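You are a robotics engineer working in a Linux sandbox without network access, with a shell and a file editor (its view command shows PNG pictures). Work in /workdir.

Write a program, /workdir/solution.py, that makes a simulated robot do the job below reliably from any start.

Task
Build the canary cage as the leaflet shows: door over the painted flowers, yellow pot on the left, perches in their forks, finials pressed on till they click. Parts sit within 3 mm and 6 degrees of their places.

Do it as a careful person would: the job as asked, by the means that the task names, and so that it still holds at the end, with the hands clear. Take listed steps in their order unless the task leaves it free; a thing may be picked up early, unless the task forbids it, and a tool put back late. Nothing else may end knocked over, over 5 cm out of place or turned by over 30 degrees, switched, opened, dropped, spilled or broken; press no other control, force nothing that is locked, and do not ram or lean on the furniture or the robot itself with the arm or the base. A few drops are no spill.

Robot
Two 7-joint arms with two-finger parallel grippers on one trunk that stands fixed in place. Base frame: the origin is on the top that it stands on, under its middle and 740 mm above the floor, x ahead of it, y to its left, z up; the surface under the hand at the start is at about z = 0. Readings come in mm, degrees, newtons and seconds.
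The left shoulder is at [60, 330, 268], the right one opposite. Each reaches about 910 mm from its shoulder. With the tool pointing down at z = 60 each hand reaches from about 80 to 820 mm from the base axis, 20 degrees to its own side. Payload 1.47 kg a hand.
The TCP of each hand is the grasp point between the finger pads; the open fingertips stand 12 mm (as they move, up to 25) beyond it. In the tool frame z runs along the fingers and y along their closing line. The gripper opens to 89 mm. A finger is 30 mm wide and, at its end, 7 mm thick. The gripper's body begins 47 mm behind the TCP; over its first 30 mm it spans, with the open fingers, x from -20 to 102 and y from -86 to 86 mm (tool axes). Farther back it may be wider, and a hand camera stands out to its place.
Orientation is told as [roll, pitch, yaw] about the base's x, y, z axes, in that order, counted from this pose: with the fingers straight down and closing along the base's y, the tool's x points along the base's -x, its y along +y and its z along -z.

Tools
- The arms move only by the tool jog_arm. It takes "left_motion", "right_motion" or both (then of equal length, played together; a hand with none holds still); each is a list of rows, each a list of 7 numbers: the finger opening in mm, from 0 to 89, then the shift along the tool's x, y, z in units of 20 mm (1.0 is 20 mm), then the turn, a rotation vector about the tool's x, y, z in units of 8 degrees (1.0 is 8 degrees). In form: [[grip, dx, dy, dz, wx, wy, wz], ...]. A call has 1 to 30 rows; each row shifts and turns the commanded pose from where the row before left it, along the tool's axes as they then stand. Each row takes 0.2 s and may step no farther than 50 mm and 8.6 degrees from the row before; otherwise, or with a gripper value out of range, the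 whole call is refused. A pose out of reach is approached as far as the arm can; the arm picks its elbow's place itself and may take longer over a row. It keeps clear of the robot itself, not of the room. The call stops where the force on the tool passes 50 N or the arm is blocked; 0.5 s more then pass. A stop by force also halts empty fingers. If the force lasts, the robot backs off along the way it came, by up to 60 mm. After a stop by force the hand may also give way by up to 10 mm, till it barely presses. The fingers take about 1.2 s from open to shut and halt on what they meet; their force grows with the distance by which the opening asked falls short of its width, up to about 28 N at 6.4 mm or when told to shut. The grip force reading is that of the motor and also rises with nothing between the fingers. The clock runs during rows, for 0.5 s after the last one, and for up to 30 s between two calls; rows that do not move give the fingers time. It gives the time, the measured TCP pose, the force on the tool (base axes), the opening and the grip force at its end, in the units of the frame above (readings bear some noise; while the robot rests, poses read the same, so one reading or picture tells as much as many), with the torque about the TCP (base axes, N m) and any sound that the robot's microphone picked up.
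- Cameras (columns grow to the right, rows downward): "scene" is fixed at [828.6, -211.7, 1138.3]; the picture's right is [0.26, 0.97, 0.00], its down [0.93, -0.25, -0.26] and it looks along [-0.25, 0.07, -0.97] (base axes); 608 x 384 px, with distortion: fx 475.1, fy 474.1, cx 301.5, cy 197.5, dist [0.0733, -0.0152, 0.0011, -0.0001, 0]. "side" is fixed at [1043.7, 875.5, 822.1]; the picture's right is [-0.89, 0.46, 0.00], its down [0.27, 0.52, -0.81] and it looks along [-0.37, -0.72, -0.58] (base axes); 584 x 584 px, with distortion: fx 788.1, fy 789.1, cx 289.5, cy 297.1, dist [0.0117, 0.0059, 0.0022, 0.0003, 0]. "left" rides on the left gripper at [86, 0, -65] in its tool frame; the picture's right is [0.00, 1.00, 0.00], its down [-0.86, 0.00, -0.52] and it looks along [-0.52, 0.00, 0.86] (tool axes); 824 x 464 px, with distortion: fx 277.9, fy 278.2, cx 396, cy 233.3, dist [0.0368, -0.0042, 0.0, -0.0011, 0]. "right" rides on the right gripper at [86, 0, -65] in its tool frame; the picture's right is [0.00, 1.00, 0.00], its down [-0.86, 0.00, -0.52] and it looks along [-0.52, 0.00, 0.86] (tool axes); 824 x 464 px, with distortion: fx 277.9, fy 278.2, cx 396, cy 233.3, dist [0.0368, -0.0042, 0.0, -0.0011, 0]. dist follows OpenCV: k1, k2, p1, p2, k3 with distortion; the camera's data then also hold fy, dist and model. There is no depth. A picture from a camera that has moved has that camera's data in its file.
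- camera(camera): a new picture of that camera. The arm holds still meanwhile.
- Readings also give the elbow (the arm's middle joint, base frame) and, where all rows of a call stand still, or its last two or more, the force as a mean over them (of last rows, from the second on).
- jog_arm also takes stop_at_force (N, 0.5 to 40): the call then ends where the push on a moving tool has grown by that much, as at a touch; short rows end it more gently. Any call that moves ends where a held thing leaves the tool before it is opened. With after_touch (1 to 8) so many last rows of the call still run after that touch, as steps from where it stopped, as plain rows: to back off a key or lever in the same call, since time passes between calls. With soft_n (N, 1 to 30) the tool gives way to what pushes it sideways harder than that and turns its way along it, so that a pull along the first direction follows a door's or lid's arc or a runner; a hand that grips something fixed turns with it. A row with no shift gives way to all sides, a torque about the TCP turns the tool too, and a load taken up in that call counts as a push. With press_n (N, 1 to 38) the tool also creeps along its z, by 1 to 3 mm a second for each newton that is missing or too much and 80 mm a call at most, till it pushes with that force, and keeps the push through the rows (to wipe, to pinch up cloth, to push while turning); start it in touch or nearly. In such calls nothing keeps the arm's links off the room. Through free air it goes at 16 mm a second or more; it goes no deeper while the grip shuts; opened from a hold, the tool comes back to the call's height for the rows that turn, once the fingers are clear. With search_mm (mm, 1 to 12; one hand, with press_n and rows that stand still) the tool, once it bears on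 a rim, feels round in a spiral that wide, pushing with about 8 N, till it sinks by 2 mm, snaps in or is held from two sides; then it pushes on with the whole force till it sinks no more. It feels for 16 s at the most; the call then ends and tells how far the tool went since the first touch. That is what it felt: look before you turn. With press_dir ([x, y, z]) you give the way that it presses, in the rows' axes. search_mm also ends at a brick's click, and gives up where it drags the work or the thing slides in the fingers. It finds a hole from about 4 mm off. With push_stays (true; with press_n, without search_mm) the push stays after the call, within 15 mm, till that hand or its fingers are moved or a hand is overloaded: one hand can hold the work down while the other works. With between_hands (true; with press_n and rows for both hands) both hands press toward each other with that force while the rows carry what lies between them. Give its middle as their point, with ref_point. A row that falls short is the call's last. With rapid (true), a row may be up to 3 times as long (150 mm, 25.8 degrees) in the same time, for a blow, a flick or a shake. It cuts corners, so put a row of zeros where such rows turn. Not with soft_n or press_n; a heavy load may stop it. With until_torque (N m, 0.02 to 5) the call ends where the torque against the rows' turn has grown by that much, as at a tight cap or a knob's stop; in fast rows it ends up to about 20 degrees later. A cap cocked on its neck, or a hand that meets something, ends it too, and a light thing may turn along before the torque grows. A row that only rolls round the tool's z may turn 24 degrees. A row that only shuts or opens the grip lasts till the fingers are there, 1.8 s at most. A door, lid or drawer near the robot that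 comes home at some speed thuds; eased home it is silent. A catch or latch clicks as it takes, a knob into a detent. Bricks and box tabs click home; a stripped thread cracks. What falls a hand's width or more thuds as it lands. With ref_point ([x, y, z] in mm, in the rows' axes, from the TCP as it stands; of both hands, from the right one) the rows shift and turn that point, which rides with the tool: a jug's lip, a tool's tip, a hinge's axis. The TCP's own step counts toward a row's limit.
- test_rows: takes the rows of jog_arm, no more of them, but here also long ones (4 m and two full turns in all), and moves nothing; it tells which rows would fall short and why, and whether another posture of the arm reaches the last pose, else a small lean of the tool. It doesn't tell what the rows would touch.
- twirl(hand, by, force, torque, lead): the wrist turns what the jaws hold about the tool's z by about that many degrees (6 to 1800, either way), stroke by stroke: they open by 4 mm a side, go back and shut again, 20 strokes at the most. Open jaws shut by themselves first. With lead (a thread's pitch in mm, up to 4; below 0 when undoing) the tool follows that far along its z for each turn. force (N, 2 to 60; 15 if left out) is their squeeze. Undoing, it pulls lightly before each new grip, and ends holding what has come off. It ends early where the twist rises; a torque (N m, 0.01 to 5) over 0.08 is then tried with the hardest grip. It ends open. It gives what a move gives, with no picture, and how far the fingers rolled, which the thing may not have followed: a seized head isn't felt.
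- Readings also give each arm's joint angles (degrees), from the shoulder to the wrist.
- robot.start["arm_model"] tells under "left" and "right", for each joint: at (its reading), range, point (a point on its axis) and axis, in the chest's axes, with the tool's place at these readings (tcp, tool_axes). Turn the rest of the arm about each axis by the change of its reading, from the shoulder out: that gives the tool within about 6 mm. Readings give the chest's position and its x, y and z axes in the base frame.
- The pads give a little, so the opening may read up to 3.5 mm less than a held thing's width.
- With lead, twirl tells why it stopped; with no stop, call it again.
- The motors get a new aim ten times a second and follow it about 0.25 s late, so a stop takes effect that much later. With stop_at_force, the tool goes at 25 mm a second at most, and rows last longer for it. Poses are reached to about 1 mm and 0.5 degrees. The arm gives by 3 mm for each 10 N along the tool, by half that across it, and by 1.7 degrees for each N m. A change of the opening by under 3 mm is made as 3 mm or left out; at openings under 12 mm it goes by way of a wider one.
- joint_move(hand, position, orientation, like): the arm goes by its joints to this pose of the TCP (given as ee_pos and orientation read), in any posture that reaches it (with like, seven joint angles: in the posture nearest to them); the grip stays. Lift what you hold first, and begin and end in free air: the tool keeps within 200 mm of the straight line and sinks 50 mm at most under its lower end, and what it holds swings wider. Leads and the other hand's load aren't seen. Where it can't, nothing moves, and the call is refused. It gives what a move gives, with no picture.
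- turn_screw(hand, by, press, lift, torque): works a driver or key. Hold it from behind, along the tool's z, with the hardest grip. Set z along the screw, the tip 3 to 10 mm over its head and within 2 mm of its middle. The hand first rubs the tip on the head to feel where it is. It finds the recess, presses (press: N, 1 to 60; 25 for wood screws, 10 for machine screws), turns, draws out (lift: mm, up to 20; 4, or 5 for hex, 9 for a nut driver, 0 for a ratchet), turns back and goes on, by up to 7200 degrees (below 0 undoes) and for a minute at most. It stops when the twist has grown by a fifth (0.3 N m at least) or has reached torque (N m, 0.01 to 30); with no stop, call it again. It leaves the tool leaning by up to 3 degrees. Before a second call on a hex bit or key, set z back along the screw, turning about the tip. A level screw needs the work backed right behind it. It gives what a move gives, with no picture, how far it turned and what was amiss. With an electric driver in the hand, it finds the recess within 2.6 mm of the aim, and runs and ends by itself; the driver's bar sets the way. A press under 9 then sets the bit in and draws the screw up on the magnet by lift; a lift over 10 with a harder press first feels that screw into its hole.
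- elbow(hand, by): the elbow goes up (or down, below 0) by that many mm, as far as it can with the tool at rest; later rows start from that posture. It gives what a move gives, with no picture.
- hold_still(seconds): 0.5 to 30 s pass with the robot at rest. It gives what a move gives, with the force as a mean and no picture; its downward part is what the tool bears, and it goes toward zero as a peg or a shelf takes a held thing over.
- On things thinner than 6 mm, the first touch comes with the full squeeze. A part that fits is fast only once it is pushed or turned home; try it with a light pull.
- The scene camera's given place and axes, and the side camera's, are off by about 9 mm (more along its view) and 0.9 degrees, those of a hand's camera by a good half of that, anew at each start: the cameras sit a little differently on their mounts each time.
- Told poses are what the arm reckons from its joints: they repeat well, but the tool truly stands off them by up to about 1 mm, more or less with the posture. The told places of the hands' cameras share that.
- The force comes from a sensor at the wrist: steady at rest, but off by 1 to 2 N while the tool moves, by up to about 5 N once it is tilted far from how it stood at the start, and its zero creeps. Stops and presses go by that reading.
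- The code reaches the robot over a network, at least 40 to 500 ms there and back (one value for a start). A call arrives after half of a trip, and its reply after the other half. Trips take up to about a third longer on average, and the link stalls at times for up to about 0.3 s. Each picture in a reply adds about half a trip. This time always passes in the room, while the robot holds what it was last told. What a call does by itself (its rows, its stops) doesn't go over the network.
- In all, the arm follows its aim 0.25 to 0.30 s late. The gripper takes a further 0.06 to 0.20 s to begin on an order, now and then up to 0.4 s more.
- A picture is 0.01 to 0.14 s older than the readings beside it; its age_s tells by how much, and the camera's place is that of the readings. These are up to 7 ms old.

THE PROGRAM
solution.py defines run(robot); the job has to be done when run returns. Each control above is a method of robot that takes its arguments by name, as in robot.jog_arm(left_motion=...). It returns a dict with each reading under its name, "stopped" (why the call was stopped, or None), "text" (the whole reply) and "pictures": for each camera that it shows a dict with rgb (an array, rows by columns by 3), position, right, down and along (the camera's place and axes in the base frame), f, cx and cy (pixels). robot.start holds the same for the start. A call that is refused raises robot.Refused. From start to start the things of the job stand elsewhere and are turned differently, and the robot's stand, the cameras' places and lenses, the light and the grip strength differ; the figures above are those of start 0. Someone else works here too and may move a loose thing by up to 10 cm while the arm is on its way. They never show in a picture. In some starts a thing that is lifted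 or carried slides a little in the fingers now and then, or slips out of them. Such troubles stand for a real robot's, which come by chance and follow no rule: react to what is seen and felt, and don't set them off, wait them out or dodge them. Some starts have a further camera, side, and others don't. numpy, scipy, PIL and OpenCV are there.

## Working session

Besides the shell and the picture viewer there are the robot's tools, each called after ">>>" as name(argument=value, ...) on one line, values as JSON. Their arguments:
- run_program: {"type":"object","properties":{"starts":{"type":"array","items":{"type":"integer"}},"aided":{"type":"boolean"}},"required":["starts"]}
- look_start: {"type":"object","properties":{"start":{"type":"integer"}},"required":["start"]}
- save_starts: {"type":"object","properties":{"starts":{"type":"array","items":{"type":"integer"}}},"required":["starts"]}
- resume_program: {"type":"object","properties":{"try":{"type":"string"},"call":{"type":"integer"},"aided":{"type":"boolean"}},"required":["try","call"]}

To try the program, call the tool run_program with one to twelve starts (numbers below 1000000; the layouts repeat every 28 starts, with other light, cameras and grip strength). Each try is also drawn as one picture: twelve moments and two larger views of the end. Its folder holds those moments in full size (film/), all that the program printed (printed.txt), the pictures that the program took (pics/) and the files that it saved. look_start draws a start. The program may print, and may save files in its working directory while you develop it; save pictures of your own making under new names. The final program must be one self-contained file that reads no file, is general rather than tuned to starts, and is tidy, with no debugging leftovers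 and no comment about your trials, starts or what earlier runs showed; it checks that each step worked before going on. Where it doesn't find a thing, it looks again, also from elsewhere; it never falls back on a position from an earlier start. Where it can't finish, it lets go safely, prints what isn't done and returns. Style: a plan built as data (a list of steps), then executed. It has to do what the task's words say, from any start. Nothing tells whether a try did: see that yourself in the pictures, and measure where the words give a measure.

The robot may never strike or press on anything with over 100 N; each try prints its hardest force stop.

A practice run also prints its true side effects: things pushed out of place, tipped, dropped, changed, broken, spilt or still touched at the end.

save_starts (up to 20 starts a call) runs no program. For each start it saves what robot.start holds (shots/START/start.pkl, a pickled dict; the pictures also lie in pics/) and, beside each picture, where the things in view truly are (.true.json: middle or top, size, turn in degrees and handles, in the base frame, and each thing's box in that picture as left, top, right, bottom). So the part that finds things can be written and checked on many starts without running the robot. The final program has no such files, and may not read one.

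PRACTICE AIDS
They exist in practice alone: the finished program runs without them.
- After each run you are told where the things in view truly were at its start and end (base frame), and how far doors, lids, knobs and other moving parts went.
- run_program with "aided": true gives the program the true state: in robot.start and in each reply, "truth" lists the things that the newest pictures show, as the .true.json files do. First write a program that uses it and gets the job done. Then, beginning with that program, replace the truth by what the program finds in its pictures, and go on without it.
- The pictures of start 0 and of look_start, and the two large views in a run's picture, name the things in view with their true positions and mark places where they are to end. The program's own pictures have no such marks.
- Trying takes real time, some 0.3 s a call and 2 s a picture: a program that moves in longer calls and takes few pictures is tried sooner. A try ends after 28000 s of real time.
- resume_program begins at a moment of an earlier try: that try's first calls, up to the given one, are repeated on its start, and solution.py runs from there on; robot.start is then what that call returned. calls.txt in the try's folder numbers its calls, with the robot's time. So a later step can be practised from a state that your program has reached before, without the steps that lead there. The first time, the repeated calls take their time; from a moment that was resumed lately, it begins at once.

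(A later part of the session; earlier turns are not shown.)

```bash
cd /workdir && cat src/a_models.py
```

```text
"""Builds the canary cage with two arms.

The parts are found by matching their known shapes and colours to camera pictures.  The job is
a list of steps (see make_plan); each step is planned against what was seen, measured again just
before the fingers close and just before the part goes in, and checked afterwards.
Lengths are in mm, angles in degrees, and a pose is a 4 x 4 matrix in the robot's base frame.
"""
import copy
import itertools
import re
from contextlib import contextmanager, suppress
from dataclasses import dataclass, field
from functools import cache, cached_property, reduce

import cv2
import numpy as np
from scipy.ndimage import gaussian_filter
from scipy.optimize import least_squares
from scipy.spatial.transform import Rotation


class Trouble(Exception):
    """Something did not go as meant; the text says what."""


class NoWay(Trouble):
    """An arm can't get to a pose; it has not moved."""


class Lost(Trouble):
    """A thing is nowhere to be seen."""


class Slipped(Trouble):
    """The part has left the fingers."""


# ------------------------------------------------------------------------------------ geometry

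X, Y, Z = 0, 1, 2
inv = np.linalg.inv


def shift(x=0.0, y=0.0, z=0.0):
    """Translation; arrays of numbers give an array of poses."""
    offset = np.stack(np.broadcast_arrays(x, y, z), -1)
    pose = np.broadcast_to(np.eye(4), offset.shape[:-1] + (4, 4)).copy()
    pose[..., :3, 3] = offset
    return pose


def turn(axis, degrees):
    """Rotation about a coordinate axis; an array of angles gives an array of poses."""
    angle = np.radians(degrees)
    pose = np.broadcast_to(np.eye(4), np.shape(angle) + (4, 4)).copy()
    i, j = (axis + 1) % 3, (axis + 2) % 3
    pose[..., i, i] = pose[..., j, j] = np.cos(angle)
    pose[..., j, i] = np.sin(angle)
    pose[..., i, j] = -np.sin(angle)
    return pose


def flat(x, y, z=0.0, yaw=0.0):
    return shift(x, y, z) @ turn(Z, yaw)


def levelled(pose):
    """The pose on the table that is nearest to this one."""
    return flat(*pose[:2, 3], 0, np.degrees(np.arctan2(pose[Y, X], pose[X, X])))


def nudge(six):
    """The pose of a translation and a rotation vector."""
    pose = shift(*six[:3])
    pose[:3, :3] = Rotation.from_rotvec(six[3:6], degrees=True).as_matrix()
    return pose


def as_six(pose):
    return np.r_[pose[:3, 3], Rotation.from_matrix(pose[:3, :3]).as_rotvec(degrees=True)]


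def apply(pose, points):
    return points @ np.swapaxes(pose[..., :3, :3], -1, -2) + pose[..., None, :3, 3]


def norm(vectors):
    return np.linalg.norm(vectors, axis=-1)


def unit(vectors):
    return vectors / np.maximum(norm(vectors), 1e-9)[..., None]


def angle_between(a, b):
    return np.degrees(np.arccos(np.clip(np.sum(unit(a) * unit(b), -1), -1, 1)))


def grid(*values):
    return np.array(list(itertools.product(*values)), float)


@dataclass
class Solid:
    """A box, or a cylinder along its z."""
    pose: np.ndarray
    half: np.ndarray
    round: bool = False

    def moved(self, pose):
        return Solid(pose @ self.pose, self.half, self.round)

    def skin(self):
        x, y, z = self.half
        ring = circle(x, 0, count=12)[:, :3] if self.round else np.vstack(
            [corners(2 * x, 2 * y, 0), rectangle(2 * x, 2 * y, 0, spacing=12)[:, :3]])
        return apply(self.pose @ shift(z=np.linspace(-z, z, 2 + int(z / 6))), ring).reshape(-1, 3)


def box(length, width, low, high, x=0.0, y=0.0):
    return Solid(shift(x, y, (low + high) / 2), np.array([length, width, high - low]) / 2)


def cylinder(radius, low, high, x=0.0, y=0.0):
    return Solid(shift(x, y, (low + high) / 2), np.array([radius, radius, (high - low) / 2]), True)


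def slices(profile, step):
    """Cylinders that make up a surface turned about z."""
    radii, heights = np.array(profile).T
    cuts = np.linspace(heights[0], heights[-1], 2 + int(np.ptp(heights) / step))
    return [cylinder(np.interp((a + b) / 2, heights, radii), a - 0.4, b + 0.4)
            for a, b in zip(cuts, cuts[1:])]


def distance_to(solids, points):
    """Signed distance from each point to the nearest solid."""
    points = np.asarray(points, np.float32)
    nearest = np.full(points.shape[:-1], 1e4, np.float32)
    for solid in solids:
        pose = solid.pose.astype(np.float32)
        x, y, z = np.moveaxis(np.abs((points - pose[:3, 3]) @ pose[:3, :3]), -1, 0)
        a, b, c = solid.half.astype(np.float32)
        x, y = (np.hypot(x, y) - a, x - 1e4) if solid.round else (x - a, y - b)
        z = z - c
        outside = np.sqrt(np.maximum(x, 0) ** 2 + np.maximum(y, 0) ** 2 + np.maximum(z, 0) ** 2)
        nearest = np.minimum(nearest, outside + np.minimum(np.maximum(np.maximum(x, y), z), 0))
    return nearest


def hidden_by(solids, points, eye, grow=-0.55):
    """Which of the points a solid hides from the eye."""
    hidden = np.zeros(len(points), bool)
    for solid in solids:
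        start = (points - solid.pose[:3, 3]) @ solid.pose[:3, :3]
        way = (eye - points) @ solid.pose[:3, :3] + 1e-9
        half = solid.half + grow
        a, b = (-half - start) / way, (half - start) / way
        enter, leave = np.minimum(a, b).max(1), np.maximum(a, b).min(1)
        if solid.round:
            size = np.sum(way[:, :2] ** 2, 1)
            middle = -np.sum(start[:, :2] * way[:, :2], 1) / size
            spread = middle ** 2 - (np.sum(start[:, :2] ** 2, 1) - half[0] ** 2) / size
            spread = np.sqrt(np.maximum(spread, 0))
            enter, leave = np.maximum(enter, middle - spread), np.minimum(leave, middle + spread)
        hidden |= np.maximum(enter, 0) < np.minimum(leave, 1)
    return hidden


# ------------------------------------------------------------------------------------- gripper

DOWN = np.diag([-1.0, 1.0, -1.0, 1.0])      # the tool at roll, pitch and yaw 0
EYE = shift(86, 0, -65) @ turn(Y, -31.15) @ turn(Z, 90)      # a hand's camera in the tool frame


def fingertip(opening):
    """How far the fingertips stand beyond the TCP."""
    return np.sqrt(55 ** 2 - (opening / 2 - 9) ** 2) - 30.04


def gripper_spheres(opening):
    """Rows of x, y, z and radius that cover the hand; the radii include a safety margin."""
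    tip, y = fingertip(opening), opening / 2
    knuckle = 42 + 0.42 * opening, -46 - 0.2 * opening
    side = [(x, y + 3.5, tip - 3.5, 4.4) for x in (-12.5, -4, 4, 12.5)]
    side += [(x, y + 7, tip - z, 8.5) for x in (-9.5, 0, 9.5) for z in (15, 26, 37)]
    side += [(x, y + 9, tip - 52, 12) for x in (-7, 7)]
    side += [(0, (y + 9 + knuckle[0]) / 2, (tip - 50 + knuckle[1]) / 2, 14), (0, *knuckle, 17)]
    side += [(x, 40, -60, 18) for x in (-9, 25)] + [(8, 24, z, 35) for z in (-77, -110, -145)]
    middle = [(85, 0, -77, 29), (55, 0, -105, 18), (-42, 0, -97, 29), (-42, 0, -124, 29),
              (0, 0, -180, 52), (0, 0, -225, 55), (0, 0, -270, 55)]
    return np.vstack([side, np.array(side) * (1, -1, 1, 1), middle])


def finger_solids(opening):
    """What the hand's own camera sees of the fingers."""
    tip, solids = fingertip(opening), []
    for sign in (-1, 1):
        solids += [box(34, 9, tip - 45, tip + 1, y=sign * (opening / 2 + 3.5)),
                   box(34, 16, tip - 60, tip - 8, y=sign * (opening / 2 + 7)),
                   box(34, 46, tip - 90, tip - 48, y=sign * (opening / 2 + 23))]
    return solids


@dataclass
class Grasp:
    tool: np.ndarray        # the tool's pose in the part's frame
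    width: float            # of the part between the pads
    opening: float          # of the fingers on their way in and out
    cost: float = 0.0
    steady: bool = True     # good enough to fit the part into the cage with


def pinch(at, width, gap, cost=0.0, steady=True):
    """The grasp that has its fingertips at the pose `at`."""
    return Grasp(at @ shift(z=-fingertip(width)), width, width + 2 * gap, cost, steady)


def from_above(x, y, z, yaw, tilt=0.0):
    """Fingers down, the camera toward `yaw`; a tilt above 0 swings the camera upward."""
    return flat(x, y, z, yaw + 180) @ DOWN @ turn(Y, tilt)


# --------------------------------------------------------------------------------- part models

SOCKETS = ((-105, -70), (105, -70), (105, 70), (-105, 70))
MAT_TOP, TRAY_FLOOR, BASE_TOP, POST_TOP, ROOF_TOP = 14.0, 27.5, 34.0, 175.0, 182.0
HALF_TURN = turn(Z, np.array([0, 180]))
ANY_TURN = turn(Z, np.arange(0, 360, 15))


def line(a, b, spacing=8.0):
    """Points along an edge, each followed by the edge's direction."""
    a, b = np.array(a, float), np.array(b, float)
    count = max(3, int(norm(b - a) / spacing))
    along = (np.arange(count)[:, None] + 1) / (count + 1)
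    return np.c_[a + (b - a) * along, np.tile(unit(b - a), (count, 1))]


def loop(corners, spacing=8.0):
    return np.vstack([line(a, b, spacing) for a, b in zip(corners, np.roll(corners, -1, 0))])


def corners(length, width, z, x=0.0, y=0.0):
    return np.array([(x + a * length / 2, y + b * width / 2, z)
                     for a, b in ((-1, -1), (1, -1), (1, 1), (-1, 1))])


def rectangle(length, width, z, x=0.0, y=0.0, spacing=8.0):
    return loop(corners(length, width, z, x, y), spacing)


def uprights(length, width, low, high, x=0.0, y=0.0, spacing=8.0):
    return np.vstack([line(p, p + (0, 0, high - low), spacing)
                      for p in corners(length, width, low, x, y)])


def circle(radius, z, x=0.0, y=0.0, count=24):
    a = np.arange(count) * 2 * np.pi / count
    return np.c_[x + radius * np.cos(a), y + radius * np.sin(a), z + 0 * a,
                 -np.sin(a), np.cos(a), 0 * a]


def marks(colour, weight, *groups):
    """Points that show a colour, or (with a weight below 0) that lie just beside it."""
    return colour, weight, np.vstack([points[:, :3] for points in groups])


@dataclass
class Model:
    """Shape and looks of one kind of thing.  Its origin is the middle of its underside."""
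    colours: tuple
    solids: list
    edges: list                                         # sharp edges, as from line()
    marks: list = field(default_factory=list)           # for finding it from afar
    profile: tuple = ()                                 # (r, z) points of a surface turned about z
    opaque: list = None                                 # where that differs from the solids
    plinth: int = 0                                     # so many of the solids are a mere mat
    rests: list = field(default_factory=lambda: [np.eye(4)])    # ways to lie on a level top
    grounds: tuple = (0.0, MAT_TOP)                     # heights of the tops it may lie on
    symmetry: np.ndarray = field(default_factory=lambda: np.eye(4)[None])
    flips: tuple = ()                                   # poses that look much the same, but are not
    grasps: list = field(default_factory=list)
    round: bool = False
    sheet: bool = False                                 # the hand that holds it sees only its edge
    tint: float = 0.8                                   # how much its colour counts at its edges
    faint: float = 0.0                                  # share of its edges that shade may hide
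    sure: float = 0.68                                  # score from which it counts as recognised
    lift: float = 30.0                                  # rise that frees it from where it is kept
    play: tuple = (2, 0.5, 2, 0.7, 2, 0.7)              # how it may shift and turn in the fingers

    @cached_property
    def spheres(self):
        """Rows of x, y, z and radius that stand for the thing while it is carried."""
        rows = []
        for solid in self.solids:
            radius = solid.half.min()
            reach = solid.half - radius
            centres = grid(*[np.linspace(-r, r, 1 + int(np.ceil(r / 11))) for r in reach])
            grown = radius * (1.1 if solid.round else 1.3)
            rows.append(np.c_[apply(solid.pose, centres), np.full(len(centres), grown)])
        return np.vstack(rows)

    @cached_property
    def skin(self):
        """Points all over its surface."""
        return np.vstack([solid.skin() for solid in self.solids])

    @cached_property
    def middle(self):
        return (self.spheres[:, :3].min(0) + self.spheres[:, :3].max(0)) / 2

    @cached_property
    def size(self):
        return 2 * (norm(self.spheres[:, :3] - self.middle) + self.spheres[:, 3]).max()


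def base_model():
    return Model(
        ('green',), [box(250, 180, 0, 34)],
        [rectangle(250, 180, 34), rectangle(172, 102, 34), rectangle(250, 180, 0, spacing=20)]
        + [rectangle(21, 21, 34, x, y, spacing=4) for x, y in SOCKETS],
        [marks('green', 1, rectangle(230, 160, 34, spacing=20), rectangle(190, 120, 34, spacing=20)),
         marks('green', -0.7, rectangle(280, 210, 25, spacing=25)),
         marks('red', -0.7, grid((-60, 0, 60), (-35, 0, 35), [34]))],
        grounds=(0.0,), symmetry=HALF_TURN, lift=0.0,
        grasps=[pinch(from_above(x, y, 27, yaw + side), 39, 8)
                for x, y, yaw in ((0, 70.5, 0), (0, -70.5, 0), (105.5, 0, 90), (-105.5, 0, 90))
                for side in (0, 180)])


def tray_model():
    walls = [box(170, 1.5, 0, 18, y=s * 49.25) for s in (-1, 1)]
    walls += [box(1.5, 100, 0, 18, x=s * 84.25) for s in (-1, 1)]
    floor = np.vstack([grid(np.linspace(-72, 72, 9), (-36, -28, 28, 36), [6]),
                       grid((-55, -20, 0, 20, 55), (-8, 8), [6])])
    beside = rectangle(196, 126, 10, spacing=16)
    return Model(
        ('sand', 'grey'),
        walls + [box(170, 100, 0, 3.5)] + [cylinder(21.5, 3.5, 12.3, x) for x in (-55, 55)],
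        [rectangle(170, 100, 18), rectangle(167, 97, 3.5)]
        + [circle(r, 12.3, x) for x in (-55, 55) for r in (19, 21.5)],
        [marks('sand', 1, floor), marks('sand', -0.8, beside),
         marks('mat', 0.2, beside), marks('mat', -0.5, floor)],
        symmetry=HALF_TURN, lift=40.0, play=(2, 0.7, 2, 3, 2, 0.7),
        grasps=[pinch(from_above(x, -48.7, 5.5, yaw), 3, 6.5, abs(x) / 20)
                for yaw in (0, 180) for x in (0, -20, 20)])


def roof_model():
    return Model(
        ('green', 'red'),
        [box(244, 174, 0, 7), box(180, 130, 7, 20), box(150, 108, 20, 35), box(110, 70, 35, 49),
         cylinder(13, 49, 74), box(28, 5, 74, 101)],
        [rectangle(244, 174, 7), rectangle(180, 130, 7, spacing=10)]
        + [circle(4, 7, x, y, 10) for x, y in SOCKETS],
        [marks('red', 0.5, grid(np.linspace(-75, 75, 6), (-50, -25, 25, 50), [20])),
         marks('green', 0.5, rectangle(220, 156, 7, spacing=22)),
         marks('green', -0.4, rectangle(270, 200, 7, spacing=25))],
        opaque=[box(244, 174, 0, 7), box(150, 106, 7, 20), box(110, 72, 20, 35),
                box(80, 44, 35, 49), cylinder(13, 49, 74)],
        symmetry=HALF_TURN, lift=50.0, play=(2, 0.7, 2, 2, 3, 2),
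        grasps=[pinch(from_above(0, 0, 57 + abs(tilt) / 6, yaw, tilt), 26, 9, abs(yaw) / 40)
                for yaw in (0, -25, 25) for tilt in (0, -15, 15)])


def about(height, turns):
    """Turns about a point on the z axis."""
    return shift(z=height) @ turns @ shift(z=-height)


def post_model():
    """The grooves are in the +x and +y faces."""
    groove = [line((5.4, -3.7, 165), (5.4, 3.7, 165))]
    groove += [line((5.4, y, 165), (10, y, 165)) for y in (-3.7, 3.7)]
    groove += [line((10, y, 28), (10, y, 165), 14) for y in (-3.7, 3.7)]
    rolls = turn(Z, np.arange(0, 360, 90))
    grasps = [pinch(from_above(0, 0, 152, yaw, tilt) @ shift(z=10), 20, 7, (tilt / 30) ** 2)
              for yaw, tilt in grid(range(0, 360, 90), range(-30, 31, 15))]
    grasps += [pinch(from_above(0, 0, z, yaw, tilt) @ shift(z=depth), 20, 6, 1 + abs(z - 70) / 60 - depth / 8, False)
               for yaw, z, (tilt, depth) in itertools.product(
                   range(0, 360, 90), (25, 55, 85, 115, 145), ((90, 7), (-90, 7), (65, 1), (-65, 1), (115, 1), (-115, 1)))]
    return Model(
        ('wood',), [box(20, 20, 0, 165), cylinder(3, 165, 184)],
        [rectangle(20, 20, 165, spacing=2.5), rectangle(20, 20, 2, spacing=2.5),
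         uprights(20, 20, 2, 165)] + groove + [edge[:, [1, 0, 2, 4, 3, 5]] for edge in groove],
        [marks('wood', 1, grid([0], [0], np.linspace(8, 158, 16))),
         marks('wood', -0.7, grid((-19, 19), (-19, 19), np.linspace(8, 158, 6)),
               grid([0], [0], (-10, -18)))],
        profile=((3, 166), (3, 180)), rests=[np.eye(4), shift(z=10) @ turn(Y, 90)],
        flips=(*rolls[1:], *about(82.5, turn(X, 180) @ rolls)),
        tint=0.3, sure=0.45, lift=36.0, play=(1.5, 0.4, 1.5, 0.5, 1, 0.7), grasps=grasps)


def panel_grasps(end, forks):
    """Grasps on a panel; the steady ones are on its top rail and let the camera see its foot."""
    grasps = []
    for yaw, x, depth, tilt in grid((0, 180), (0, 28, 48, 68), (19, 32), range(-40, 41, 10)):
        at = turn(Z, yaw) @ from_above(x, 0, 134, 0, tilt) @ shift(z=depth - 6)
        grasp = pinch(at, 6, 7, (tilt / 25) ** 2 + (x / 70) ** 2 + (depth - 19) / 60)
        eye = turn(Z, yaw) @ grasp.tool @ EYE
        foot = apply(inv(eye), np.array([[end, 0, 0]]))[0]
        on_pads = x < end - 26 and depth + abs(tilt) / 2.5 < 45
        if on_pads and eye[X, 3] > end + 8 and -0.75 < foot[Y] / foot[Z] < 0.1:
            grasps.append(grasp)
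    # By the faces, at any edge.
    for side, along, yaw, tilt in grid(range(0, 360, 90), np.linspace(-1, 1, 5), (0, 180), range(-50, 51, 25)):
        half, out = (70, end) if side % 180 else (end, 70)
        at = shift(z=70) @ turn(Y, side) @ from_above(along * (half - 14), 0, out - 6, yaw, tilt)
        grasp = pinch(at @ shift(z=8), 6, 4, 1 + abs(along) / 2 + abs(tilt) / 60, False)
        hand = gripper_spheres(grasp.opening)
        if np.all(distance_to([box(2 * end, 6, 0, 140)], apply(grasp.tool, hand[:, :3])) > hand[:, 3]):
            grasps.append(grasp)
    # Through the bars by a stile, or by a fork, for when it lies flat.
    for x, z, face, yaw, depth in grid((6 - end, end - 6), (37, 101), (90, -90), (90, -90), (1.5, 4.5)):
        at = shift(x, 0, z) @ turn(X, face) @ from_above(0, 0, -depth, yaw)
        grasps.append(pinch(at, 12, 1.7, 4 - depth / 2, False))
    for x, yaw in grid((-44, 44), (90, -90)) if forks else ():
        grasps.append(pinch(shift(x, 0, 72) @ turn(X, -90) @ from_above(0, 0, 5.5, yaw), 21, 6, 1, False))
    return grasps


def panel_model(length, forks):
    """The forks stand out of the +y face."""
    end = length / 2
    frame = [box(12, 6, 0, 140, x=s * (end - 6)) for s in (-1, 1)]
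    frame += [box(length, 6, z, z + 12) for z in (0, 62, 128)]
    holders = [box(21, 14, 63, 81, x, 10) for x in (-44, 44) if forks]
    edges = []
    for y in (-3, 3):
        edges += [line((12 - end, y, z), (end - 12, y, z)) for z in (0, 128, 140)]
        edges += [line((x, y, 3), (x, y, 137)) for x in (-end, end)]
    edges += [line((x, -3.5, z), (x, 3.5, z), 1.2) for x in (-end, end) for z in (2, 138)]
    edges += [line((x + side, 4, z), (x + side, 17, z), 2)
              for x, side, z in grid((-44, 44), (-10.5, 10.5), (63, 81)) if forks]
    edges += [line((x, y, z + 2), (x, y, z + 48), 12) for x, y, z in grid((12 - end, end - 12), (-3, 3), (12, 76))]
    edges += [line((12 - end, y, z), (end - 12, y, z), 16 if z < 60 else 6)
              for y, z in grid((-3, 3), (12, 62, 74))]
    rails = np.vstack([grid(np.linspace(6 - end, end - 6, 9), [0], (6, 68, 134)),
                       grid((6 - end, end - 6), [0], (21, 37, 53, 85, 101, 117))])
    around = apply(shift(z=70) @ turn(X, 90), rectangle(length + 20, 160, 0, spacing=30)[:, :3])
    windows = grid(np.linspace(26 - end, end - 26, 5), [0], (26, 48, 90, 114))
    spins = turn(Y, np.array([0, 180] if forks else [0, 90, 180, 270]))
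    return Model(
        ('wood',), [box(length, 6, 0, 140)] + holders, edges,
        [marks('wood', 1, rails), marks('wood', -0.6, around, windows)]
        + [marks('green', 0.45, grid((-52, -36, 36, 52), (8, 14), (66, 78)))] * forks,
        opaque=frame + holders,
        symmetry=np.eye(4)[None] if forks else HALF_TURN,
        flips=(*about(70, spins[1:]), *about(70, spins @ turn(Z, 180))[:2 * forks]),
        sheet=True, tint=0.3, sure=0.4, play=(1, 0.4, 0.7, 0.5, 0.3, 0.5),
        grasps=panel_grasps(end, forks))


def perch_model():
    """Its z runs along the stick, from the middle."""
    rolls = turn(Z, np.arange(0, 360, 10))
    return Model(
        ('bark',), [cylinder(6, -65, 65)], [circle(6, z, count=16) for z in (-65, 65)],
        [marks('bark', 1, grid([0], [0], np.linspace(-60, 60, 14))),
         marks('bark', -0.7, grid([0], (-12, 12), np.linspace(-60, 60, 7)),
               grid([0], [0], (-78, -72, 72, 78)))],
        profile=((6, -65), (6, 65)),
        rests=[shift(z=6) @ turn(Y, -90)], round=True, tint=0.5, faint=0.14,
        play=(1.5, 0.4, 1, 0.5, 1, 0.5),
        symmetry=np.vstack([rolls, turn(X, 180) @ rolls]),
        grasps=[pinch(turn(Y, 90) @ from_above(0, 0, 0, 0, tilt) @ shift(z=depth), 12, 4,
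                      (tilt / 20) ** 2 + (8 - depth) / 5)
                for tilt in (0, -12, 12, -24, 24) for depth in (7, 4)])


def lathe_grasps(width, length, gap, heights):
    """Grasps on a round part: end to end, or across it with the fingertips at one of the heights."""
    ends = shift(z=length / 2) @ turn(X, 90)
    grasps = [pinch(ends @ from_above(0, 0, -0.28 * width, yaw), length, gap, 2.5, False) for yaw in (0, 180)]
    for tilt, height, aside in grid(range(-60, 61, 15), heights, (-9, -4, 0, 4, 9)):
        cost = (height - heights[0]) / 10 + (aside / 14) ** 2 + abs(tilt) / 80
        if tilt or not aside:
            at = from_above(0, 0, height, 0, tilt) @ shift(x=aside)
            grasps.append(pinch(at, width, gap, cost, abs(tilt) <= 45))
    for tilt, depth in grid((-120, -105, -90, -75, 75, 90, 105, 120), (0.22 * width, 0.3 * width)):
        at = from_above(0, 0, heights[1], 0, tilt) @ shift(z=depth)
        grasps.append(pinch(at, width, gap, 1.2 - depth / width, False))
    return grasps


def pot_model(colour):
    return Model(
        (colour,), [cylinder(18, 0, 30)], [circle(17, 0), circle(18, 30, count=40), circle(15, 30, count=40)],
        [marks(colour, 1, circle(16, 29, count=12), circle(13, 23, count=8), circle(13, 12, count=8)),
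         marks(colour, -0.6, circle(28, 15, count=12), grid([0], [0], (-14, 44)))],
        profile=((17.3, 1), (18, 30)), opaque=slices(((17, 0), (18, 30)), 8),
        rests=[np.eye(4), shift(z=18) @ turn(Y, -90), shift(z=30) @ turn(Y, 180)],
        flips=(about(15, turn(X, 180)),),
        round=True, tint=0.2, symmetry=ANY_TURN, lift=40.0, play=(1.2, 0.5, 1.2, 0.7, 1.2, 0.7),
        grasps=lathe_grasps(36, 30, 7, (12, 16, 20)))


def finial_model():
    profile = (8.7, 0), (8.4, 14), (6, 18.3), (7.3, 21.5), (0.6, 29)
    return Model(
        ('white',), [cylinder(9, 0, 17), cylinder(6, 17, 28)], [circle(4, 0, count=12)],
        [marks('white', 1, grid((-4, 4), (-4, 4), (3, 8, 13)), grid([0], [0], (19, 23))),
         marks('white', -0.8, circle(15, 8, count=10), circle(12, 24, count=6),
               grid([0], [0], (-8, 36)))],
        profile=profile, opaque=slices(profile, 1.5),
        rests=[np.eye(4), shift(z=9) @ turn(Y, -90)], round=True, symmetry=ANY_TURN, lift=40.0,
        flips=(about(13, turn(X, 180)),), faint=0.14, play=(0.8, 0.4, 0.8, 1, 0.8, 0.7),
        grasps=lathe_grasps(18, 29, 5, (3, 6, 9)))


def fingers_model():
    """The outlines of the wide open fingertips, in the tool frame."""
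    edges = [line((13.1, s * 47, 12), (13.1, s * 52, 12), 0.5) for s in (-1, 1)]
    edges += [line((-6, s * 44.95, 11), (11, s * 44.95, 11), 1.5) for s in (-1, 1)]
    return Model(('black',), [], edges)


FINGERS = fingers_model()
POST, PERCH, FINIAL = post_model(), perch_model(), finial_model()
LONG_PANEL, END_PANEL = panel_model(197, True), panel_model(127, False)

# The kit board: a mat with racks that keep the wooden parts.
RACKED = (
    [(f'post {i + 1}', POST, flat(25 - 55 * i, 118, MAT_TOP, 90)) for i in range(4)]
    + [('back panel', LONG_PANEL, flat(-50, -40, MAT_TOP, -90)),
       ('end panel 1', END_PANEL, flat(-148, -5, MAT_TOP, 90)),
       ('end panel 2', END_PANEL, flat(-100, -5, MAT_TOP, 90)),
       ('door panel', LONG_PANEL, flat(5, -40, MAT_TOP, 90))]
    + [(f'perch {i + 1}', PERCH, flat(55 + 43 * i, -70, 28, 90) @ turn(Y, -90)) for i in range(2)])


def board_model():
    racks = [(201, 36, 34, -57.5, 118), (23, 138, 28, -148, -5), (23, 138, 28, -100, -5),
             (23, 208, 28, -50, -40), (23, 208, 28, 5, -40)]
    cradles = [box(21, 8, MAT_TOP, 28, x, -70 + y) for x in (55, 98) for y in (-45, 45)]
    bare = np.vstack([grid((120, 140, 160), np.linspace(-140, 140, 8), [MAT_TOP]),
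                      grid((-160, -120, -80), (-140, -100), [MAT_TOP])])
    return Model(
        ('mat', 'wood'),
        [box(340, 300, 0, MAT_TOP)] + [box(a, b, MAT_TOP, z, x, y) for a, b, z, x, y in racks]
        + cradles,
        [rectangle(340, 300, MAT_TOP)] + [rectangle(*rack, spacing=12) for rack in racks],
        [marks('mat', 0.6, bare), marks('mat', -0.6, rectangle(366, 326, 7, spacing=30)),
         marks('wood', 0.4, *[rectangle(a - 8, b - 8, z, x, y, 40) for a, b, z, x, y in racks])],
        tint=0.5, plinth=1, grounds=(0.0,))


def mat_model():
    """The mat on which roof, tray and finials are laid out."""
    top = grid(np.linspace(-160, 160, 12), np.linspace(-130, 130, 10), [12])
    return Model(
        ('mat',), [box(340, 280, 0, MAT_TOP)], [rectangle(340, 280, MAT_TOP)],
        [marks('mat', 2.5, top), marks('table', -0.6, top, rectangle(325, 265, 12, spacing=12)),
         marks('mat', -1, rectangle(366, 306, 7, spacing=20))],
        grounds=(0.0,), symmetry=HALF_TURN)


def leaflet_model():
    """A sloping sheet on a flat foot; it may also have tipped over backward."""
    slope = shift(z=3.5) @ turn(X, 61.2)
    columns, rows = np.array([-153, -51, 51, 153]), np.array([45, 132, 218])
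    margins = np.vstack([grid(np.r_[columns - 46, 204], range(12, 290, 30), [0]),
                         grid(columns, (6, 96, 185, 292), [0])])
    return Model(
        ('paper',), [box(430, 309, -12, 4, y=151.5).moved(slope), box(430, 200, -4, 6, y=96)],
        [loop(apply(slope, corners(421, 303, 0, y=151.5)), 12), rectangle(421, 189, 3, y=94.5, spacing=12)],
        [marks('paper', 0.6, apply(slope, margins)),
         marks('paper', -0.3, apply(slope, grid(columns, rows, [0]))),
         marks('paper', -0.6, apply(slope, rectangle(456, 335, 0, y=151.5, spacing=30)[:, :3])),
         marks('red', 0.2, apply(slope, grid((128, 140, 166, 178), (30, 45, 60), [0])))],
        opaque=[box(421, 303, -2, 0, y=151.5).moved(slope), box(421, 189, 0, 3, y=94.5)],
        rests=[np.eye(4), shift(z=203) @ turn(X, -103)], grounds=(0.0,), tint=0.3)


class Part:
    """One thing in the room.  It rides on its holder: another part, an arm or nothing."""

    def __init__(self, name, model):
        self.name, self.model = name, model
        self.holder = self.local = None
        self.trace = None       # once it is lost: the pose that it last had

    @property
    def known(self):
        return self.local is not None

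    @property
    def pose(self):
        return self.local if self.holder is None else self.holder.pose @ self.local

    @pose.setter
    def pose(self, pose):
        self.local = pose if self.holder is None else inv(self.holder.pose) @ pose

    def put(self, pose, holder=None):
        self.holder = holder
        self.pose = pose

    def lose(self):
        if self.known:
            self.trace = self.pose
        self.holder = self.local = None

    @property
    def middle(self):
        return apply(self.pose, self.model.middle[None])[0]

    @property
    def bottom(self):
        return apply(self.pose, self.model.skin)[:, Z].min()

    def solids(self, opaque=False):
        pose = self.pose
        return [s.moved(pose) for s in (opaque and self.model.opaque or self.model.solids)]
```

```bash
cd /workdir && cat src/b_vision.py
```

```text
# -------------------------------------------------------------------------------------- vision

# Ranges of ln(red / green), ln(blue / green) and ln(brightness / that of the table).
COLOURS = {
    'green': [((-1.2, -0.25), (-0.45, -0.02), (-2.0, 1.0))],
    'red': [((0.4, 1.3), (-0.6, 0.05), (-2.0, 1.0))],
    'mat': [((-0.6, -0.13), (0.07, 0.32), (-1.5, 1.0))],
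    'blue': [((-1.4, -0.1), (0.31, 1.3), (-2.0, 1.2)), ((-0.3, -0.08), (0.16, 0.4), (0.35, 1.2))],
    'yellow': [((-0.05, 0.35), (-2.2, -0.6), (-2.0, 1.5)), ((-0.02, 0.12), (-0.7, -0.25), (0.2, 1.5))],
    'wood': [((0.08, 0.42), (-0.85, -0.25), (-2.0, 1.5))],
    'bark': [((0.2, 0.7), (-0.5, -0.05), (-1.6, 0.1)), ((0.08, 0.7), (-0.5, 0.0), (-1.6, -0.22))],
    'sand': [((-0.09, 0.09), (-0.26, -0.05), (0.1, 1.2))],
    'grey': [((-0.12, 0.12), (-0.2, 0.1), (-1.0, 1.2))],
    'white': [((-0.12, 0.12), (-0.14, 0.1), (0.25, 1.5)), ((-0.1, 0.04), (-0.08, 0.04), (-1.3, 0.3))],
    'black': [((-0.3, 0.3), (-0.3, 0.3), (-4.0, -0.4))],
    'table': [((-0.01, 0.2), (-0.34, -0.06), (-0.8, 0.5))],
    'paper': [((-0.14, 0.1), (-0.09, 0.12), (0.0, 1.5))],
}
SOFTNESS = 0.06, 0.05, 0.15
TABLE_TONES = 0.06, -0.13
# A camera's correction holds its place, turn, focal length (%), centre (pixels) and colour cast.
GEOMETRY, CAST = slice(0, 9), slice(9, 11)
CAMERA_SPREAD = np.array([5, 5, 7, 0.6, 0.6, 0.6, 0.4, 0.8, 0.8])
POSTURE_SPREAD = np.array([0.6, 0.6, 0.6, 0.15, 0.15, 0.15])      # the tool off its told pose
PROFILE_STEP, EDGE_NOISE = 0.5, 0.7     # pixels
BLEED = 0.4                             # pixels by which a whole outline may look wider
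DRIFT = 0.8                             # pixels by which a whole picture may disagree with others
KNOWN = 0.2                             # weight of a colour that known things account for
CERTAIN = 0.95                          # score of a fit that ends the search for a better one
TABLE = (50, -780), (950, 780)          # corners of the area in which things are looked for
random = np.random.default_rng(1)


class View:
    """A picture with its camera; for a hand's camera also with the tool's pose and its opening."""

    def __init__(self, picture, correction, tool=None, opening=89.0):
        self.picture, self.tool, self.opening = picture, tool, opening
        self.cover = [] if tool is None else [solid.moved(tool) for solid in finger_solids(opening)]
        axes = np.array([picture[name] for name in ('right', 'down', 'along')]).T
        self.told = shift(*picture['position'])
        self.told[:3, :3] = Rotation.from_matrix(axes).as_matrix()
        self.correct(correction[GEOMETRY])
        self.light = cv2.GaussianBlur((picture['rgb'] / np.float32(255)) ** 2, (0, 0), 0.7)
        self.corner = np.array(self.light.shape[1::-1]) - 1
        red, green, blue = np.moveaxis(np.log(np.sqrt(self.light) + 0.016), -1, 0)
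        red, blue = red - correction[CAST][0], blue - correction[CAST][1]
        dull = (np.abs(red - green - 0.07) < 0.09) & (np.abs(blue - green + 0.18) < 0.11)
        table = np.percentile(green[dull & (green > -1.7)], 45) if dull.mean() > 0.03 else -0.9
        self.tones = red - green, blue - green, green - table
        self.maps, self.fresh = {}, 1.0

    def correct(self, correction):
        self.correction, self.pose = correction, self.told @ nudge(correction)
        self.eye = self.pose[:3, 3]
        self.focal = np.array([self.picture['f'], self.picture['fy']]) * (1 + correction[6] / 100)
        self.centre = np.array([self.picture['cx'], self.picture['cy']]) - 0.4 + correction[7:]

    def project(self, points):
        local = (points - self.eye) @ self.pose[:3, :3]
        ahead = local[..., Z] > 0.3 * norm(local)
        x, y = np.moveaxis(local[..., :2] / np.maximum(local[..., 2:], 1e-3), -1, 0)
        x, y = np.where(ahead, x, 3.0), np.where(ahead, y, 0.0)
        k1, k2, p1, p2, k3 = self.picture['dist']
        r = np.minimum(x * x + y * y, 4.0)
        bulge = 1 + r * (k1 + r * (k2 + r * k3))
        return self.centre + self.focal * np.stack([
            x * bulge + 2 * p1 * x * y + p2 * (r + 2 * x * x),
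            y * bulge + 2 * p2 * x * y + p1 * (r + 2 * y * y)], -1)

    def inside(self, pixels, border=4):
        return np.all((pixels > border) & (pixels < self.corner - border), -1)

    def sees(self, points, solids):
        seen = self.inside(self.project(points))
        seen[seen] = ~hidden_by(self.cover + list(solids), points[seen], self.eye)
        return seen

    def without(self, solids):
        """The same view, in which colours count for little where these solids account for them."""
        other = copy.copy(self)
        other.maps, other.fresh = {}, np.ones(self.light.shape[:2], np.float32)
        for solid in solids:
            pixels = self.project(solid.skin())
            pixels = pixels[self.inside(pixels, -60)]
            if len(pixels) > 2:
                cv2.fillConvexPoly(other.fresh, cv2.convexHull(np.rint(pixels).astype(np.int32)), KNOWN)
        other.fresh = cv2.erode(other.fresh, np.ones((3, 3)))
        return other

    def pick(self, image, pixels):
        """The values of the pixels nearest to these places."""
        column, row = np.moveaxis(np.clip(np.rint(pixels), 0, self.corner).astype(int), -1, 0)
        return image[row, column]

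    def colour(self, *names):
        """How well each pixel shows one of the colours, from 0 to 1."""
        for name in set(names) - set(self.maps):
            within = [[np.minimum(tone - low, high - tone) / soft
                       for tone, (low, high), soft in zip(self.tones, ranges, SOFTNESS)]
                      for ranges in COLOURS[name]]
            self.maps[name] = np.clip(np.min(within, 1).max(0) + 0.5, 0, 1) * self.fresh
        return reduce(np.maximum, [self.maps[name] for name in names])


def anneal(score, starts, spread, count=600):
    """A random search from several starts, in ever smaller steps; gives the best row."""
    for scale in (1, 0.6, 0.35, 0.2, 0.1, 0.05):
        parents = starts[random.integers(len(starts), size=count)]
        trials = np.vstack([starts, parents + scale * spread * random.normal(size=parents.shape)])
        starts = trials[np.argsort(-score(trials, scale))[:max(3, int(24 * scale))]]
    return starts[0]


def likeness(views, model, poses):
    """How well the colours in the pictures agree with the model at each pose; 1 at best."""
    total = 0.0
    for view in views:
        for colour, weight, points in model.marks:
            pixels = view.project(apply(poses, points))
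            inside = view.inside(pixels, 0)
            share = np.sum(view.pick(view.colour(colour), pixels) * inside, -1)
            total = total + weight * share / np.maximum(inside.sum(-1), 0.7 * len(points))
    return total / len(views)


def detect(views, model, solids, near=None, radius=None, count=1, grounds=()):
    """Rough poses in which the pictures may show the model lying, each with its likeness."""
    colour, _, points = model.marks[0]
    step = np.clip(model.size / 12, 3, 16)
    low, high = TABLE if near is None else (near[:2] - radius, near[:2] + radius)
    places = grid(*[np.arange(a, b, step) for a, b in zip(low, high)], [0])
    found = []
    for rest, ground in itertools.product(model.rests, (*model.grounds, *grounds)):
        pivot = apply(rest, points).mean(0)
        spots = places + (0, 0, ground + pivot[Z])
        for view in views:
            scale = view.focal[0] / norm(spots.mean(0) - view.eye) if len(spots) else 0
            blur = np.ones((1 + 2 * int(model.size * scale / 8),) * 2, np.uint8)
            spots = spots[view.pick(cv2.dilate(view.colour(colour), blur), view.project(spots)) > 0.6]
            spots = spots[view.sees(spots, solids)]
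        turning = abs(rest[Z, Z]) < 0.99 or not model.round
        yaws = np.arange(0, 360, 30 if model.size < 60 else 8) if turning else [0]
        lying = shift(*-pivot) @ rest

        def score(rows, _=None):
            return likeness(views, model, flat(*rows.T) @ lying)

        rows = np.c_[np.repeat(spots, len(yaws), 0), np.tile(yaws, len(spots))]
        scores = np.concatenate([score(part) for part in np.array_split(rows, 1 + len(rows) // 5000)])
        for _ in range(count):
            if len(rows):
                best = anneal(score, rows[[scores.argmax()]], np.array([step, step, 0, 6 * turning]), 120)
                found.append((score(best[None])[0], flat(*best) @ lying))
                apart = norm(rows[:, :2] - best[:2]) > model.size / 2
                rows, scores = rows[apart], scores[apart]
    return sorted(found, key=lambda item: -item[0])


def detect_anyhow(views, model, solids, near, radius):
    """Rough poses in which pictures from several sides may show the model, however it has fallen.

    Space is cut into cells, each of which counts as far as the pictures all show the model's
    colour there.  Poses are drawn at random and then jolted toward the cells that count.
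    """
    colour, _, points = model.marks[0]
    groups = [(weight, group) for name, weight, group in model.marks if name == colour]
    weights = np.concatenate([np.full(len(group), weight / len(group)) for weight, group in groups])
    marked = np.vstack([group for _, group in groups])
    step, reach = np.clip(max(model.size, radius) / 40, 2, 4), radius + model.size / 2
    low = np.r_[near[:2] - reach, -step]
    high = np.r_[near[:2] + reach, min(near[Z] + reach, POST_TOP + BASE_TOP)]
    cells = np.stack(np.meshgrid(*[np.arange(a, b, step) for a, b in zip(low, high)], indexing='ij'), -1)
    agreed, total, seen = np.ones(cells.shape[:3]), 0, 0
    for view in views:
        pixels = view.project(cells)
        inside = view.inside(pixels, 0) & (view.pick(view.without(view.cover).fresh, pixels) == 1)
        shown = view.pick(view.colour(colour), pixels)
        agreed *= np.where(inside, np.minimum(0.2 + shown / KNOWN, 1), 1)
        total, seen = total + shown * inside, seen + inside
    worth = agreed * total / np.maximum(seen, 0.7 * len(views)) * (cells[..., Z] > 0) * (seen > 1)
    worth[worth > 0.02] *= distance_to(solids, cells[worth > 0.02]) > 0
    chances = np.maximum(worth - 1.5 * KNOWN, 0).ravel() ** 2
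    if not chances.any():
        return []
    worth = np.pad(worth, 1)

    def score(poses, volume):
        index = np.rint((apply(poses, marked) - low) / step).astype(int) + 1
        return volume[tuple(np.moveaxis(np.clip(index, 0, np.array(volume.shape) - 1), -1, 0))] @ weights

    def jolted(poses, scale):
        moves = shift(*(model.middle + scale * random.normal(size=(len(poses), 3))).T)
        turns = random.normal(size=(len(poses), 3)) * 2 * scale / model.size
        moves[:, :3, :3] = Rotation.from_rotvec(turns).as_matrix()
        return poses @ moves @ shift(*-model.middle)

    count = 300000
    yaw, slope, roll = random.uniform(-180, 180, (3, count))
    spots = random.choice(cells.reshape(-1, 3), count, p=chances / chances.sum())
    poses = (shift(*spots.T) @ turn(Z, yaw) @ turn(X, slope)
             @ turn(Y, np.where(np.arange(count) % 2, roll, 0)) @ shift(*-random.choice(points, count).T))
    for scale, kept in zip(np.geomspace(model.size / 25, 1, 16), np.geomspace(4000, 200, 16).astype(int)):
        volume = gaussian_filter(worth, scale / step / 2)
        if len(poses) == count:
            scores = np.concatenate([score(part, volume) for part in np.array_split(poses, 15)])
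        poses = np.tile(poses[np.argsort(-scores)[:kept]], (24000 // kept, 1, 1))
        poses[kept:] = jolted(poses[kept:], scale)
        scores = score(poses, volume).reshape(-1, kept)
        poses, scores = poses[scores.argmax(0) * kept + np.arange(kept)], scores.max(0)
    found = []
    for pose in poses[np.argsort(-scores)]:
        cloud = apply(pose, points)
        if all(norm(cloud[:, None] - apply(other, points)).min(1).max() > model.size / 15 for other in found):
            found.append(pose)
    return found[:10]


def outline(profile, eye):
    """Points that may lie on the outline of a turned surface, with their directions."""
    rows = [circle(r, z, count=int(4 + 2 * r)) for r, z in profile]
    for (r0, z0), (r1, z1) in zip(profile, profile[1:]):
        side = (r0 + (r1 - r0) * (eye[Z] - z0) / (z1 - z0)) / norm(eye[:2])
        for sign in (-1, 1) if abs(side) < 1 else ():
            a = np.arctan2(eye[Y], eye[X]) + sign * np.arccos(side)
            rows.append(line((r0 * np.cos(a), r0 * np.sin(a), z0),
                             (r1 * np.cos(a), r1 * np.sin(a), z1), max(1.5, (z1 - z0) / 20)))
    return rows


class Edges:
    """Where a picture should show the edges of a model at a pose, and the edges it has there."""

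    def __init__(self, view, model, pose, solids):
        eye, own = apply(inv(pose), view.eye[None])[0], model.opaque or model.solids
        rows = np.vstack(model.edges + outline(model.profile, eye))
        sharp = np.arange(len(rows)) < sum(map(len, model.edges))
        points, rays = rows[:, :3], unit(rows[:, :3] - eye)
        aside = np.cross(rays, rows[:, 3:])
        keep = (norm(aside) > 0.1) & ~hidden_by(own, points, eye)
        keep[keep] = view.sees(apply(pose, points[keep]), solids)
        points, rays, aside = points[keep], rays[keep], unit(aside[keep])
        filled = [hidden_by(own, eye + 9 * (points + 1.2 * sign * aside - eye), eye, 0) for sign in (1, -1)]
        inward = filled[0] * 1 - filled[1]
        keep = np.flatnonzero(sharp[keep] | (inward != 0))
        cells = np.floor(view.project(apply(pose, points[keep])) / 1.5)
        keep = keep[np.unique(cells @ (1, 4096), return_index=True)[1]]
        self.view, self.model, self.pose, self.points = view, model, pose, points[keep]
        shaded = view.tool is not None and norm((view.tool - pose)[:3, 3]) < 40
        self.tint = min(model.tint, 0.2) if shaded else model.tint
        self.outer = inward[keep] != 0      # on the outline; `across` then points into the model
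        self.pixels = view.project(apply(pose, self.points))
        along = unit(view.project(apply(pose, self.points + np.cross(aside, rays)[keep])) - self.pixels)
        self.along, self.across = along, along[:, ::-1] * (-1, 1) * np.where(inward[keep] < 0, -1, 1)[:, None]

    def offsets(self, pose):
        """How far across itself each edge is moved in the picture by another pose."""
        return np.sum((self.view.project(apply(pose, self.points)) - self.pixels) * self.across, -1)

    def scan(self, reach):
        """Looks across each edge for steps in the light that have the model's colour on a side."""
        self.steps = PROFILE_STEP * np.arange(-int(reach / PROFILE_STEP), int(reach / PROFILE_STEP) + 1)
        self.strength = self.place = np.zeros((0, len(self.steps)))
        if not len(self.points):
            return self
        wide = np.r_[self.steps[0] + PROFILE_STEP * np.arange(-4, 0), self.steps,
                     self.steps[-1] + PROFILE_STEP * np.arange(1, 5)]
        places = self.pixels[:, None] + self.across[:, None] * wide[:, None]
        light = sum(cv2.remap(self.view.light, (places + k * self.along[:, None]).astype(np.float32),
                              None, cv2.INTER_LINEAR, borderMode=cv2.BORDER_REPLICATE)
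                    for k in (-1, 0, 1))
        slope = norm(light[:, 2:] - light[:, :-2])
        before, at, after = slope[:, 2:-4], slope[:, 3:-3], slope[:, 4:-2]
        contrast = norm(light[:, 8:] - light[:, :-8]) / (norm(light[:, 8:] + light[:, :-8]) + 0.03)
        colour = self.view.pick(self.view.colour(*self.model.colours), places)
        within, beside = colour[:, 8:], colour[:, :-8]
        if self.model is FINIAL:        # in shade it is known only by being brighter than the ground
            brighter = light[:, 8:, 0] > light[:, :-8, 0]
            within, beside = np.maximum(within, 0.6) * brighter, beside * 0.7
        fitting = np.where(self.outer[:, None], within * (1 - 0.6 * beside), np.maximum(within, beside))
        peak = (at > before) & (at >= after)
        self.strength = peak * np.clip(contrast / 0.1 - 0.3, 0, 1) * (1 - self.tint * (1 - fitting))
        self.place = self.steps + PROFILE_STEP / 2 * (before - after) / np.minimum(
            before - 2 * at + after, -1e-9)
        return self

    def nearness(self, blur):
        """For each place across each edge, how near and how clear a step is, from 0 to 1."""
        gaps = (self.steps[:, None] - self.steps) / blur
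        return np.minimum(self.strength @ np.exp(-gaps ** 2 / 2), 1)

    def match(self, blur):
        """The offset of the step that each edge is taken to be, and a weight for it."""
        weights = self.strength * np.exp(-np.minimum(self.place / blur, 20) ** 2 / 2)
        rows, best = np.arange(len(weights)), weights.argmax(1)
        return np.clip(self.place[rows, best], -20, 20), weights[rows, best]


@dataclass
class Fit:
    pose: np.ndarray
    support: float      # share of the expected edges that the pictures show
    count: int          # of the expected edge points


def fit(views, model, pose, solids, spread, frame=None, riders=()):
    """Moves a model to where its edges agree with the pictures.

    `spread` tells how far the pose may be off, in shifts and turns about the axes of `frame`.
    `riders` are further models that move with it, each with its pose on it.
    """
    if not views:
        return Fit(pose, 0.0, 0)
    if frame is None:
        frame = shift(*apply(pose, model.middle[None])[0])
    spread, six = np.array(spread, float), np.zeros(6)
    pieces, views = [(model, np.eye(4)), *riders], [copy.copy(view) for view in views]

    def posed(values):
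        return frame @ nudge(values * spread) @ inv(frame) @ pose

    def sighted():
        now, edges = posed(six), []
        for piece, local in pieces:
            screens = solids + [solid.moved(now @ place) for other, place in pieces
                                if place is not local for solid in other.opaque or other.solids]
            edges += [Edges(view, piece, now @ local, screens) for view in views]
        moves = [posed(six + 0.01 * step) @ inv(now) for step in np.eye(6)]
        slopes = [np.concatenate([e.offsets(move @ e.pose) for e in edges]) for move in moves]
        return edges, np.array(slopes).T * 100

    for width in (1.0, 0.3):
        edges, slopes = sighted()
        if len(slopes) < 6:
            return Fit(pose, 0.0, 0)
        sway = width * np.percentile(norm(slopes), 70)
        reach = np.clip(4 * sway, 4, 70)
        edges, rows, tables = [e.scan(reach) for e in edges], np.arange(len(slopes)), {}

        def score(trials, scale):
            blur = max(0.7, 0.3 * scale * sway)
            if blur not in tables:
                tables[blur] = np.vstack([e.nearness(blur) for e in edges])
            index = np.rint((trials @ slopes.T - edges[0].steps[0]) / PROFILE_STEP).astype(int)
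            values = tables[blur][rows, np.clip(index, 0, len(edges[0].steps) - 1)]
            return values.mean(1) - 0.006 * np.sum((six + trials) ** 2, 1)

        six = six + anneal(score, np.zeros((1, 6)), width * np.ones(6), 2500)
    drift, drifted = DRIFT * (len(views) > 1), np.zeros(2 * len(views))
    for blur in (1.5, 1.2, 0.8, 0.6):
        edges, slopes = sighted()
        offsets, weights = np.hstack([e.scan(4).match(blur) for e in edges])
        drifts = np.vstack([np.kron([e.view is view for view in views], e.across) for e in edges])
        slopes = np.c_[slopes, drift * drifts, BLEED * np.concatenate([e.outer for e in edges])]
        normal = slopes.T * weights / EDGE_NOISE ** 2
        step = np.linalg.solve(normal @ slopes + np.eye(len(normal)), normal @ offsets - np.r_[six, drifted, 0])
        six, drifted = six + step[:6], drifted + step[6:-1]
        for view, pixels in zip(views, drift * step[6:-1].reshape(-1, 2)):
            view.centre = view.centre + pixels
    return Fit(posed(six), weights.mean() if len(weights) else 0.0, len(weights))


def recognise(views, model, solids, near, radius, grounds=(), guesses=(), last=None):
    """The fits of a thing near a place, each with a score; the best comes first.

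    `grounds` are heights of further tops that it may lie on, `guesses` poses that it may have,
    and `last` is the pose from which it fell.
    """
    def scored(pose, spread, handicap=0.0):
        found = fit(views, model, pose, solids, spread)
        evidence = found.support * found.count / (found.count + 12)
        skin = apply(found.pose, model.skin)
        gaps = np.minimum(distance_to(solids, skin), skin[:, Z])
        afloat, sunk = gaps.min() - 2, np.mean(gaps < -3)
        handicap += np.clip(afloat / 40, 0, 0.2) + min(sunk, 0.3)
        if model.flips and not model.round and last is not None:
            spun = norm(as_six(inv(last) @ nearest_twin(model, found.pose, last))[3:])
            handicap += 0.2 * max(-found.pose[Z, Z], 0) + 0.05 * spun / 180
        return evidence + likeness(views, model, found.pose) / 2 - handicap, found

    def best(count):
        return sorted(results, key=lambda item: -item[0])[:count]

    count, sway = 1 if radius < model.size else 3, min(700 / model.size, 10)
    level, free = (4, 4, 0.5, 0.5, 0.5, 2.5 * sway), (4, 4, 4, sway, sway, sway)
    results = [scored(guess, (3, 3, 1, 1.5, 1.5, 2)) for guess in guesses]
    results += [scored(rough, level) for _, rough in detect(views, model, solids, near, radius, count, grounds)[:8 * count]]
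    results += [scored(found.pose @ flip, level) for _, found in best(2 * count) for flip in model.flips]
    if len(views) > 1 and not any(score > CERTAIN for score, _ in results):
        roughs = [found.pose for _, found in best(3)] + detect_anyhow(views, model, solids, near, radius)
        results += [scored(rough, free, 0.07) for rough in roughs]
        results += [scored(found.pose @ flip, free, 0.07) for _, found in best(3) for flip in model.flips]
    return best(6)


def calibrate(views, base):
    """Finds the correction of a hand's camera from its pictures of the base and the fingertips.

    Gives the correction, the pose at which this arm sees the base, and the misfit in pixels.
    """
    model, tool, sets = base.model, views[0].tool, []
    for view in views:
        pose = base.pose
        for _, rough in detect([view], model, [], base.middle, 45)[:1]:
            pose = nearest_twin(model, rough, pose)
        sets.append(Edges(view, model, fit([view], model, pose, [], (5, 5, 5, 1, 1, 2)).pose, []).scan(4))
    spread = np.r_[CAMERA_SPREAD, 30, 30, 5, np.tile(POSTURE_SPREAD, len(views))]

    def arrange(values):
        camera, (x, y, yaw), errors = np.split(values * spread, [9, 12])
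        for view in views:
            view.correct(camera)
        return base.pose @ flat(x, y, 0, yaw), errors.reshape(-1, 6)

    def gaps(values):
        pose, errors = arrange(values)
        poses = [pose @ nudge(error) for error in errors] + [tool]
        return np.concatenate([(edges.offsets(pose) - offsets)[weights > 0.3]
                               for edges, pose, (offsets, weights) in zip(sets, poses, matches)])

    def residuals(values, scale):
        gap = gaps(values)
        return np.r_[np.sign(gap) * scale * np.sqrt(np.log1p((gap / scale) ** 2)), values / 2]

    values = np.zeros(len(spread))
    for last in (False, True):
        matches = [edges.match(1.2) for edges in sets]
        for scale in (20, 2, 0.5):
            values = least_squares(residuals, values, args=(scale,)).x
        pose = arrange(values)[0]
        if not last:
            views[0].cover = []
            seen = fit(views[:1], FINGERS, tool, [], (2, 2, 2, 0, 0, 0), tool).pose
            sets.append(Edges(views[0], FINGERS, seen, []).scan(4))
    return views[0].correction, pose, np.median(np.abs(gaps(values)))


def colour_cast(views, near, solids):
    """How far the colour of the bare table near a place is off its true one."""
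    points = near * (1, 1, 0) + grid(range(-300, 100, 15), range(-250, 250, 15), [0])
    points = points[distance_to(solids, points) > 25]
    tones = [view.pick(np.dstack(view.tones[:2]), view.project(points[view.sees(points, solids)]))
             for view in views]
    return np.clip(np.median(np.vstack([*tones, TABLE_TONES]), 0) - TABLE_TONES, -0.1, 0.1)


def flower_contrast(view, pose, solids):
    """How much redder than the paint beside them the flowers' places look; None if hidden."""
    flowers = grid(np.add.outer((-28, 0, 28), (-5, 0, 5)).ravel(), [-90.6], (13, 18, 23))
    bare = grid((-90, -75, -60, 60, 75, 90), [-90.6], (13, 18, 23))
    reds = []
    for points in (apply(pose, flowers), apply(pose, bare)):
        seen = view.sees(points, solids)
        if seen.mean() < 0.45:
            return None
        reds.append(np.median(view.pick(view.light, view.project(points[seen]))[:, 0]))
    return np.log((reds[0] + 0.002) / (reds[1] + 0.002))


def nearest_twin(model, pose, like):
    """Of the poses in which the model looks as it does at `pose`, the one most like `like`."""
    twins = pose @ model.symmetry
    twin = twins[np.sum(twins[:, :3, :3] * like[:3, :3], (1, 2)).argmax()]
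    return twin @ turn(Z, as_six(inv(twin) @ like)[5]) if model.round else twin
```

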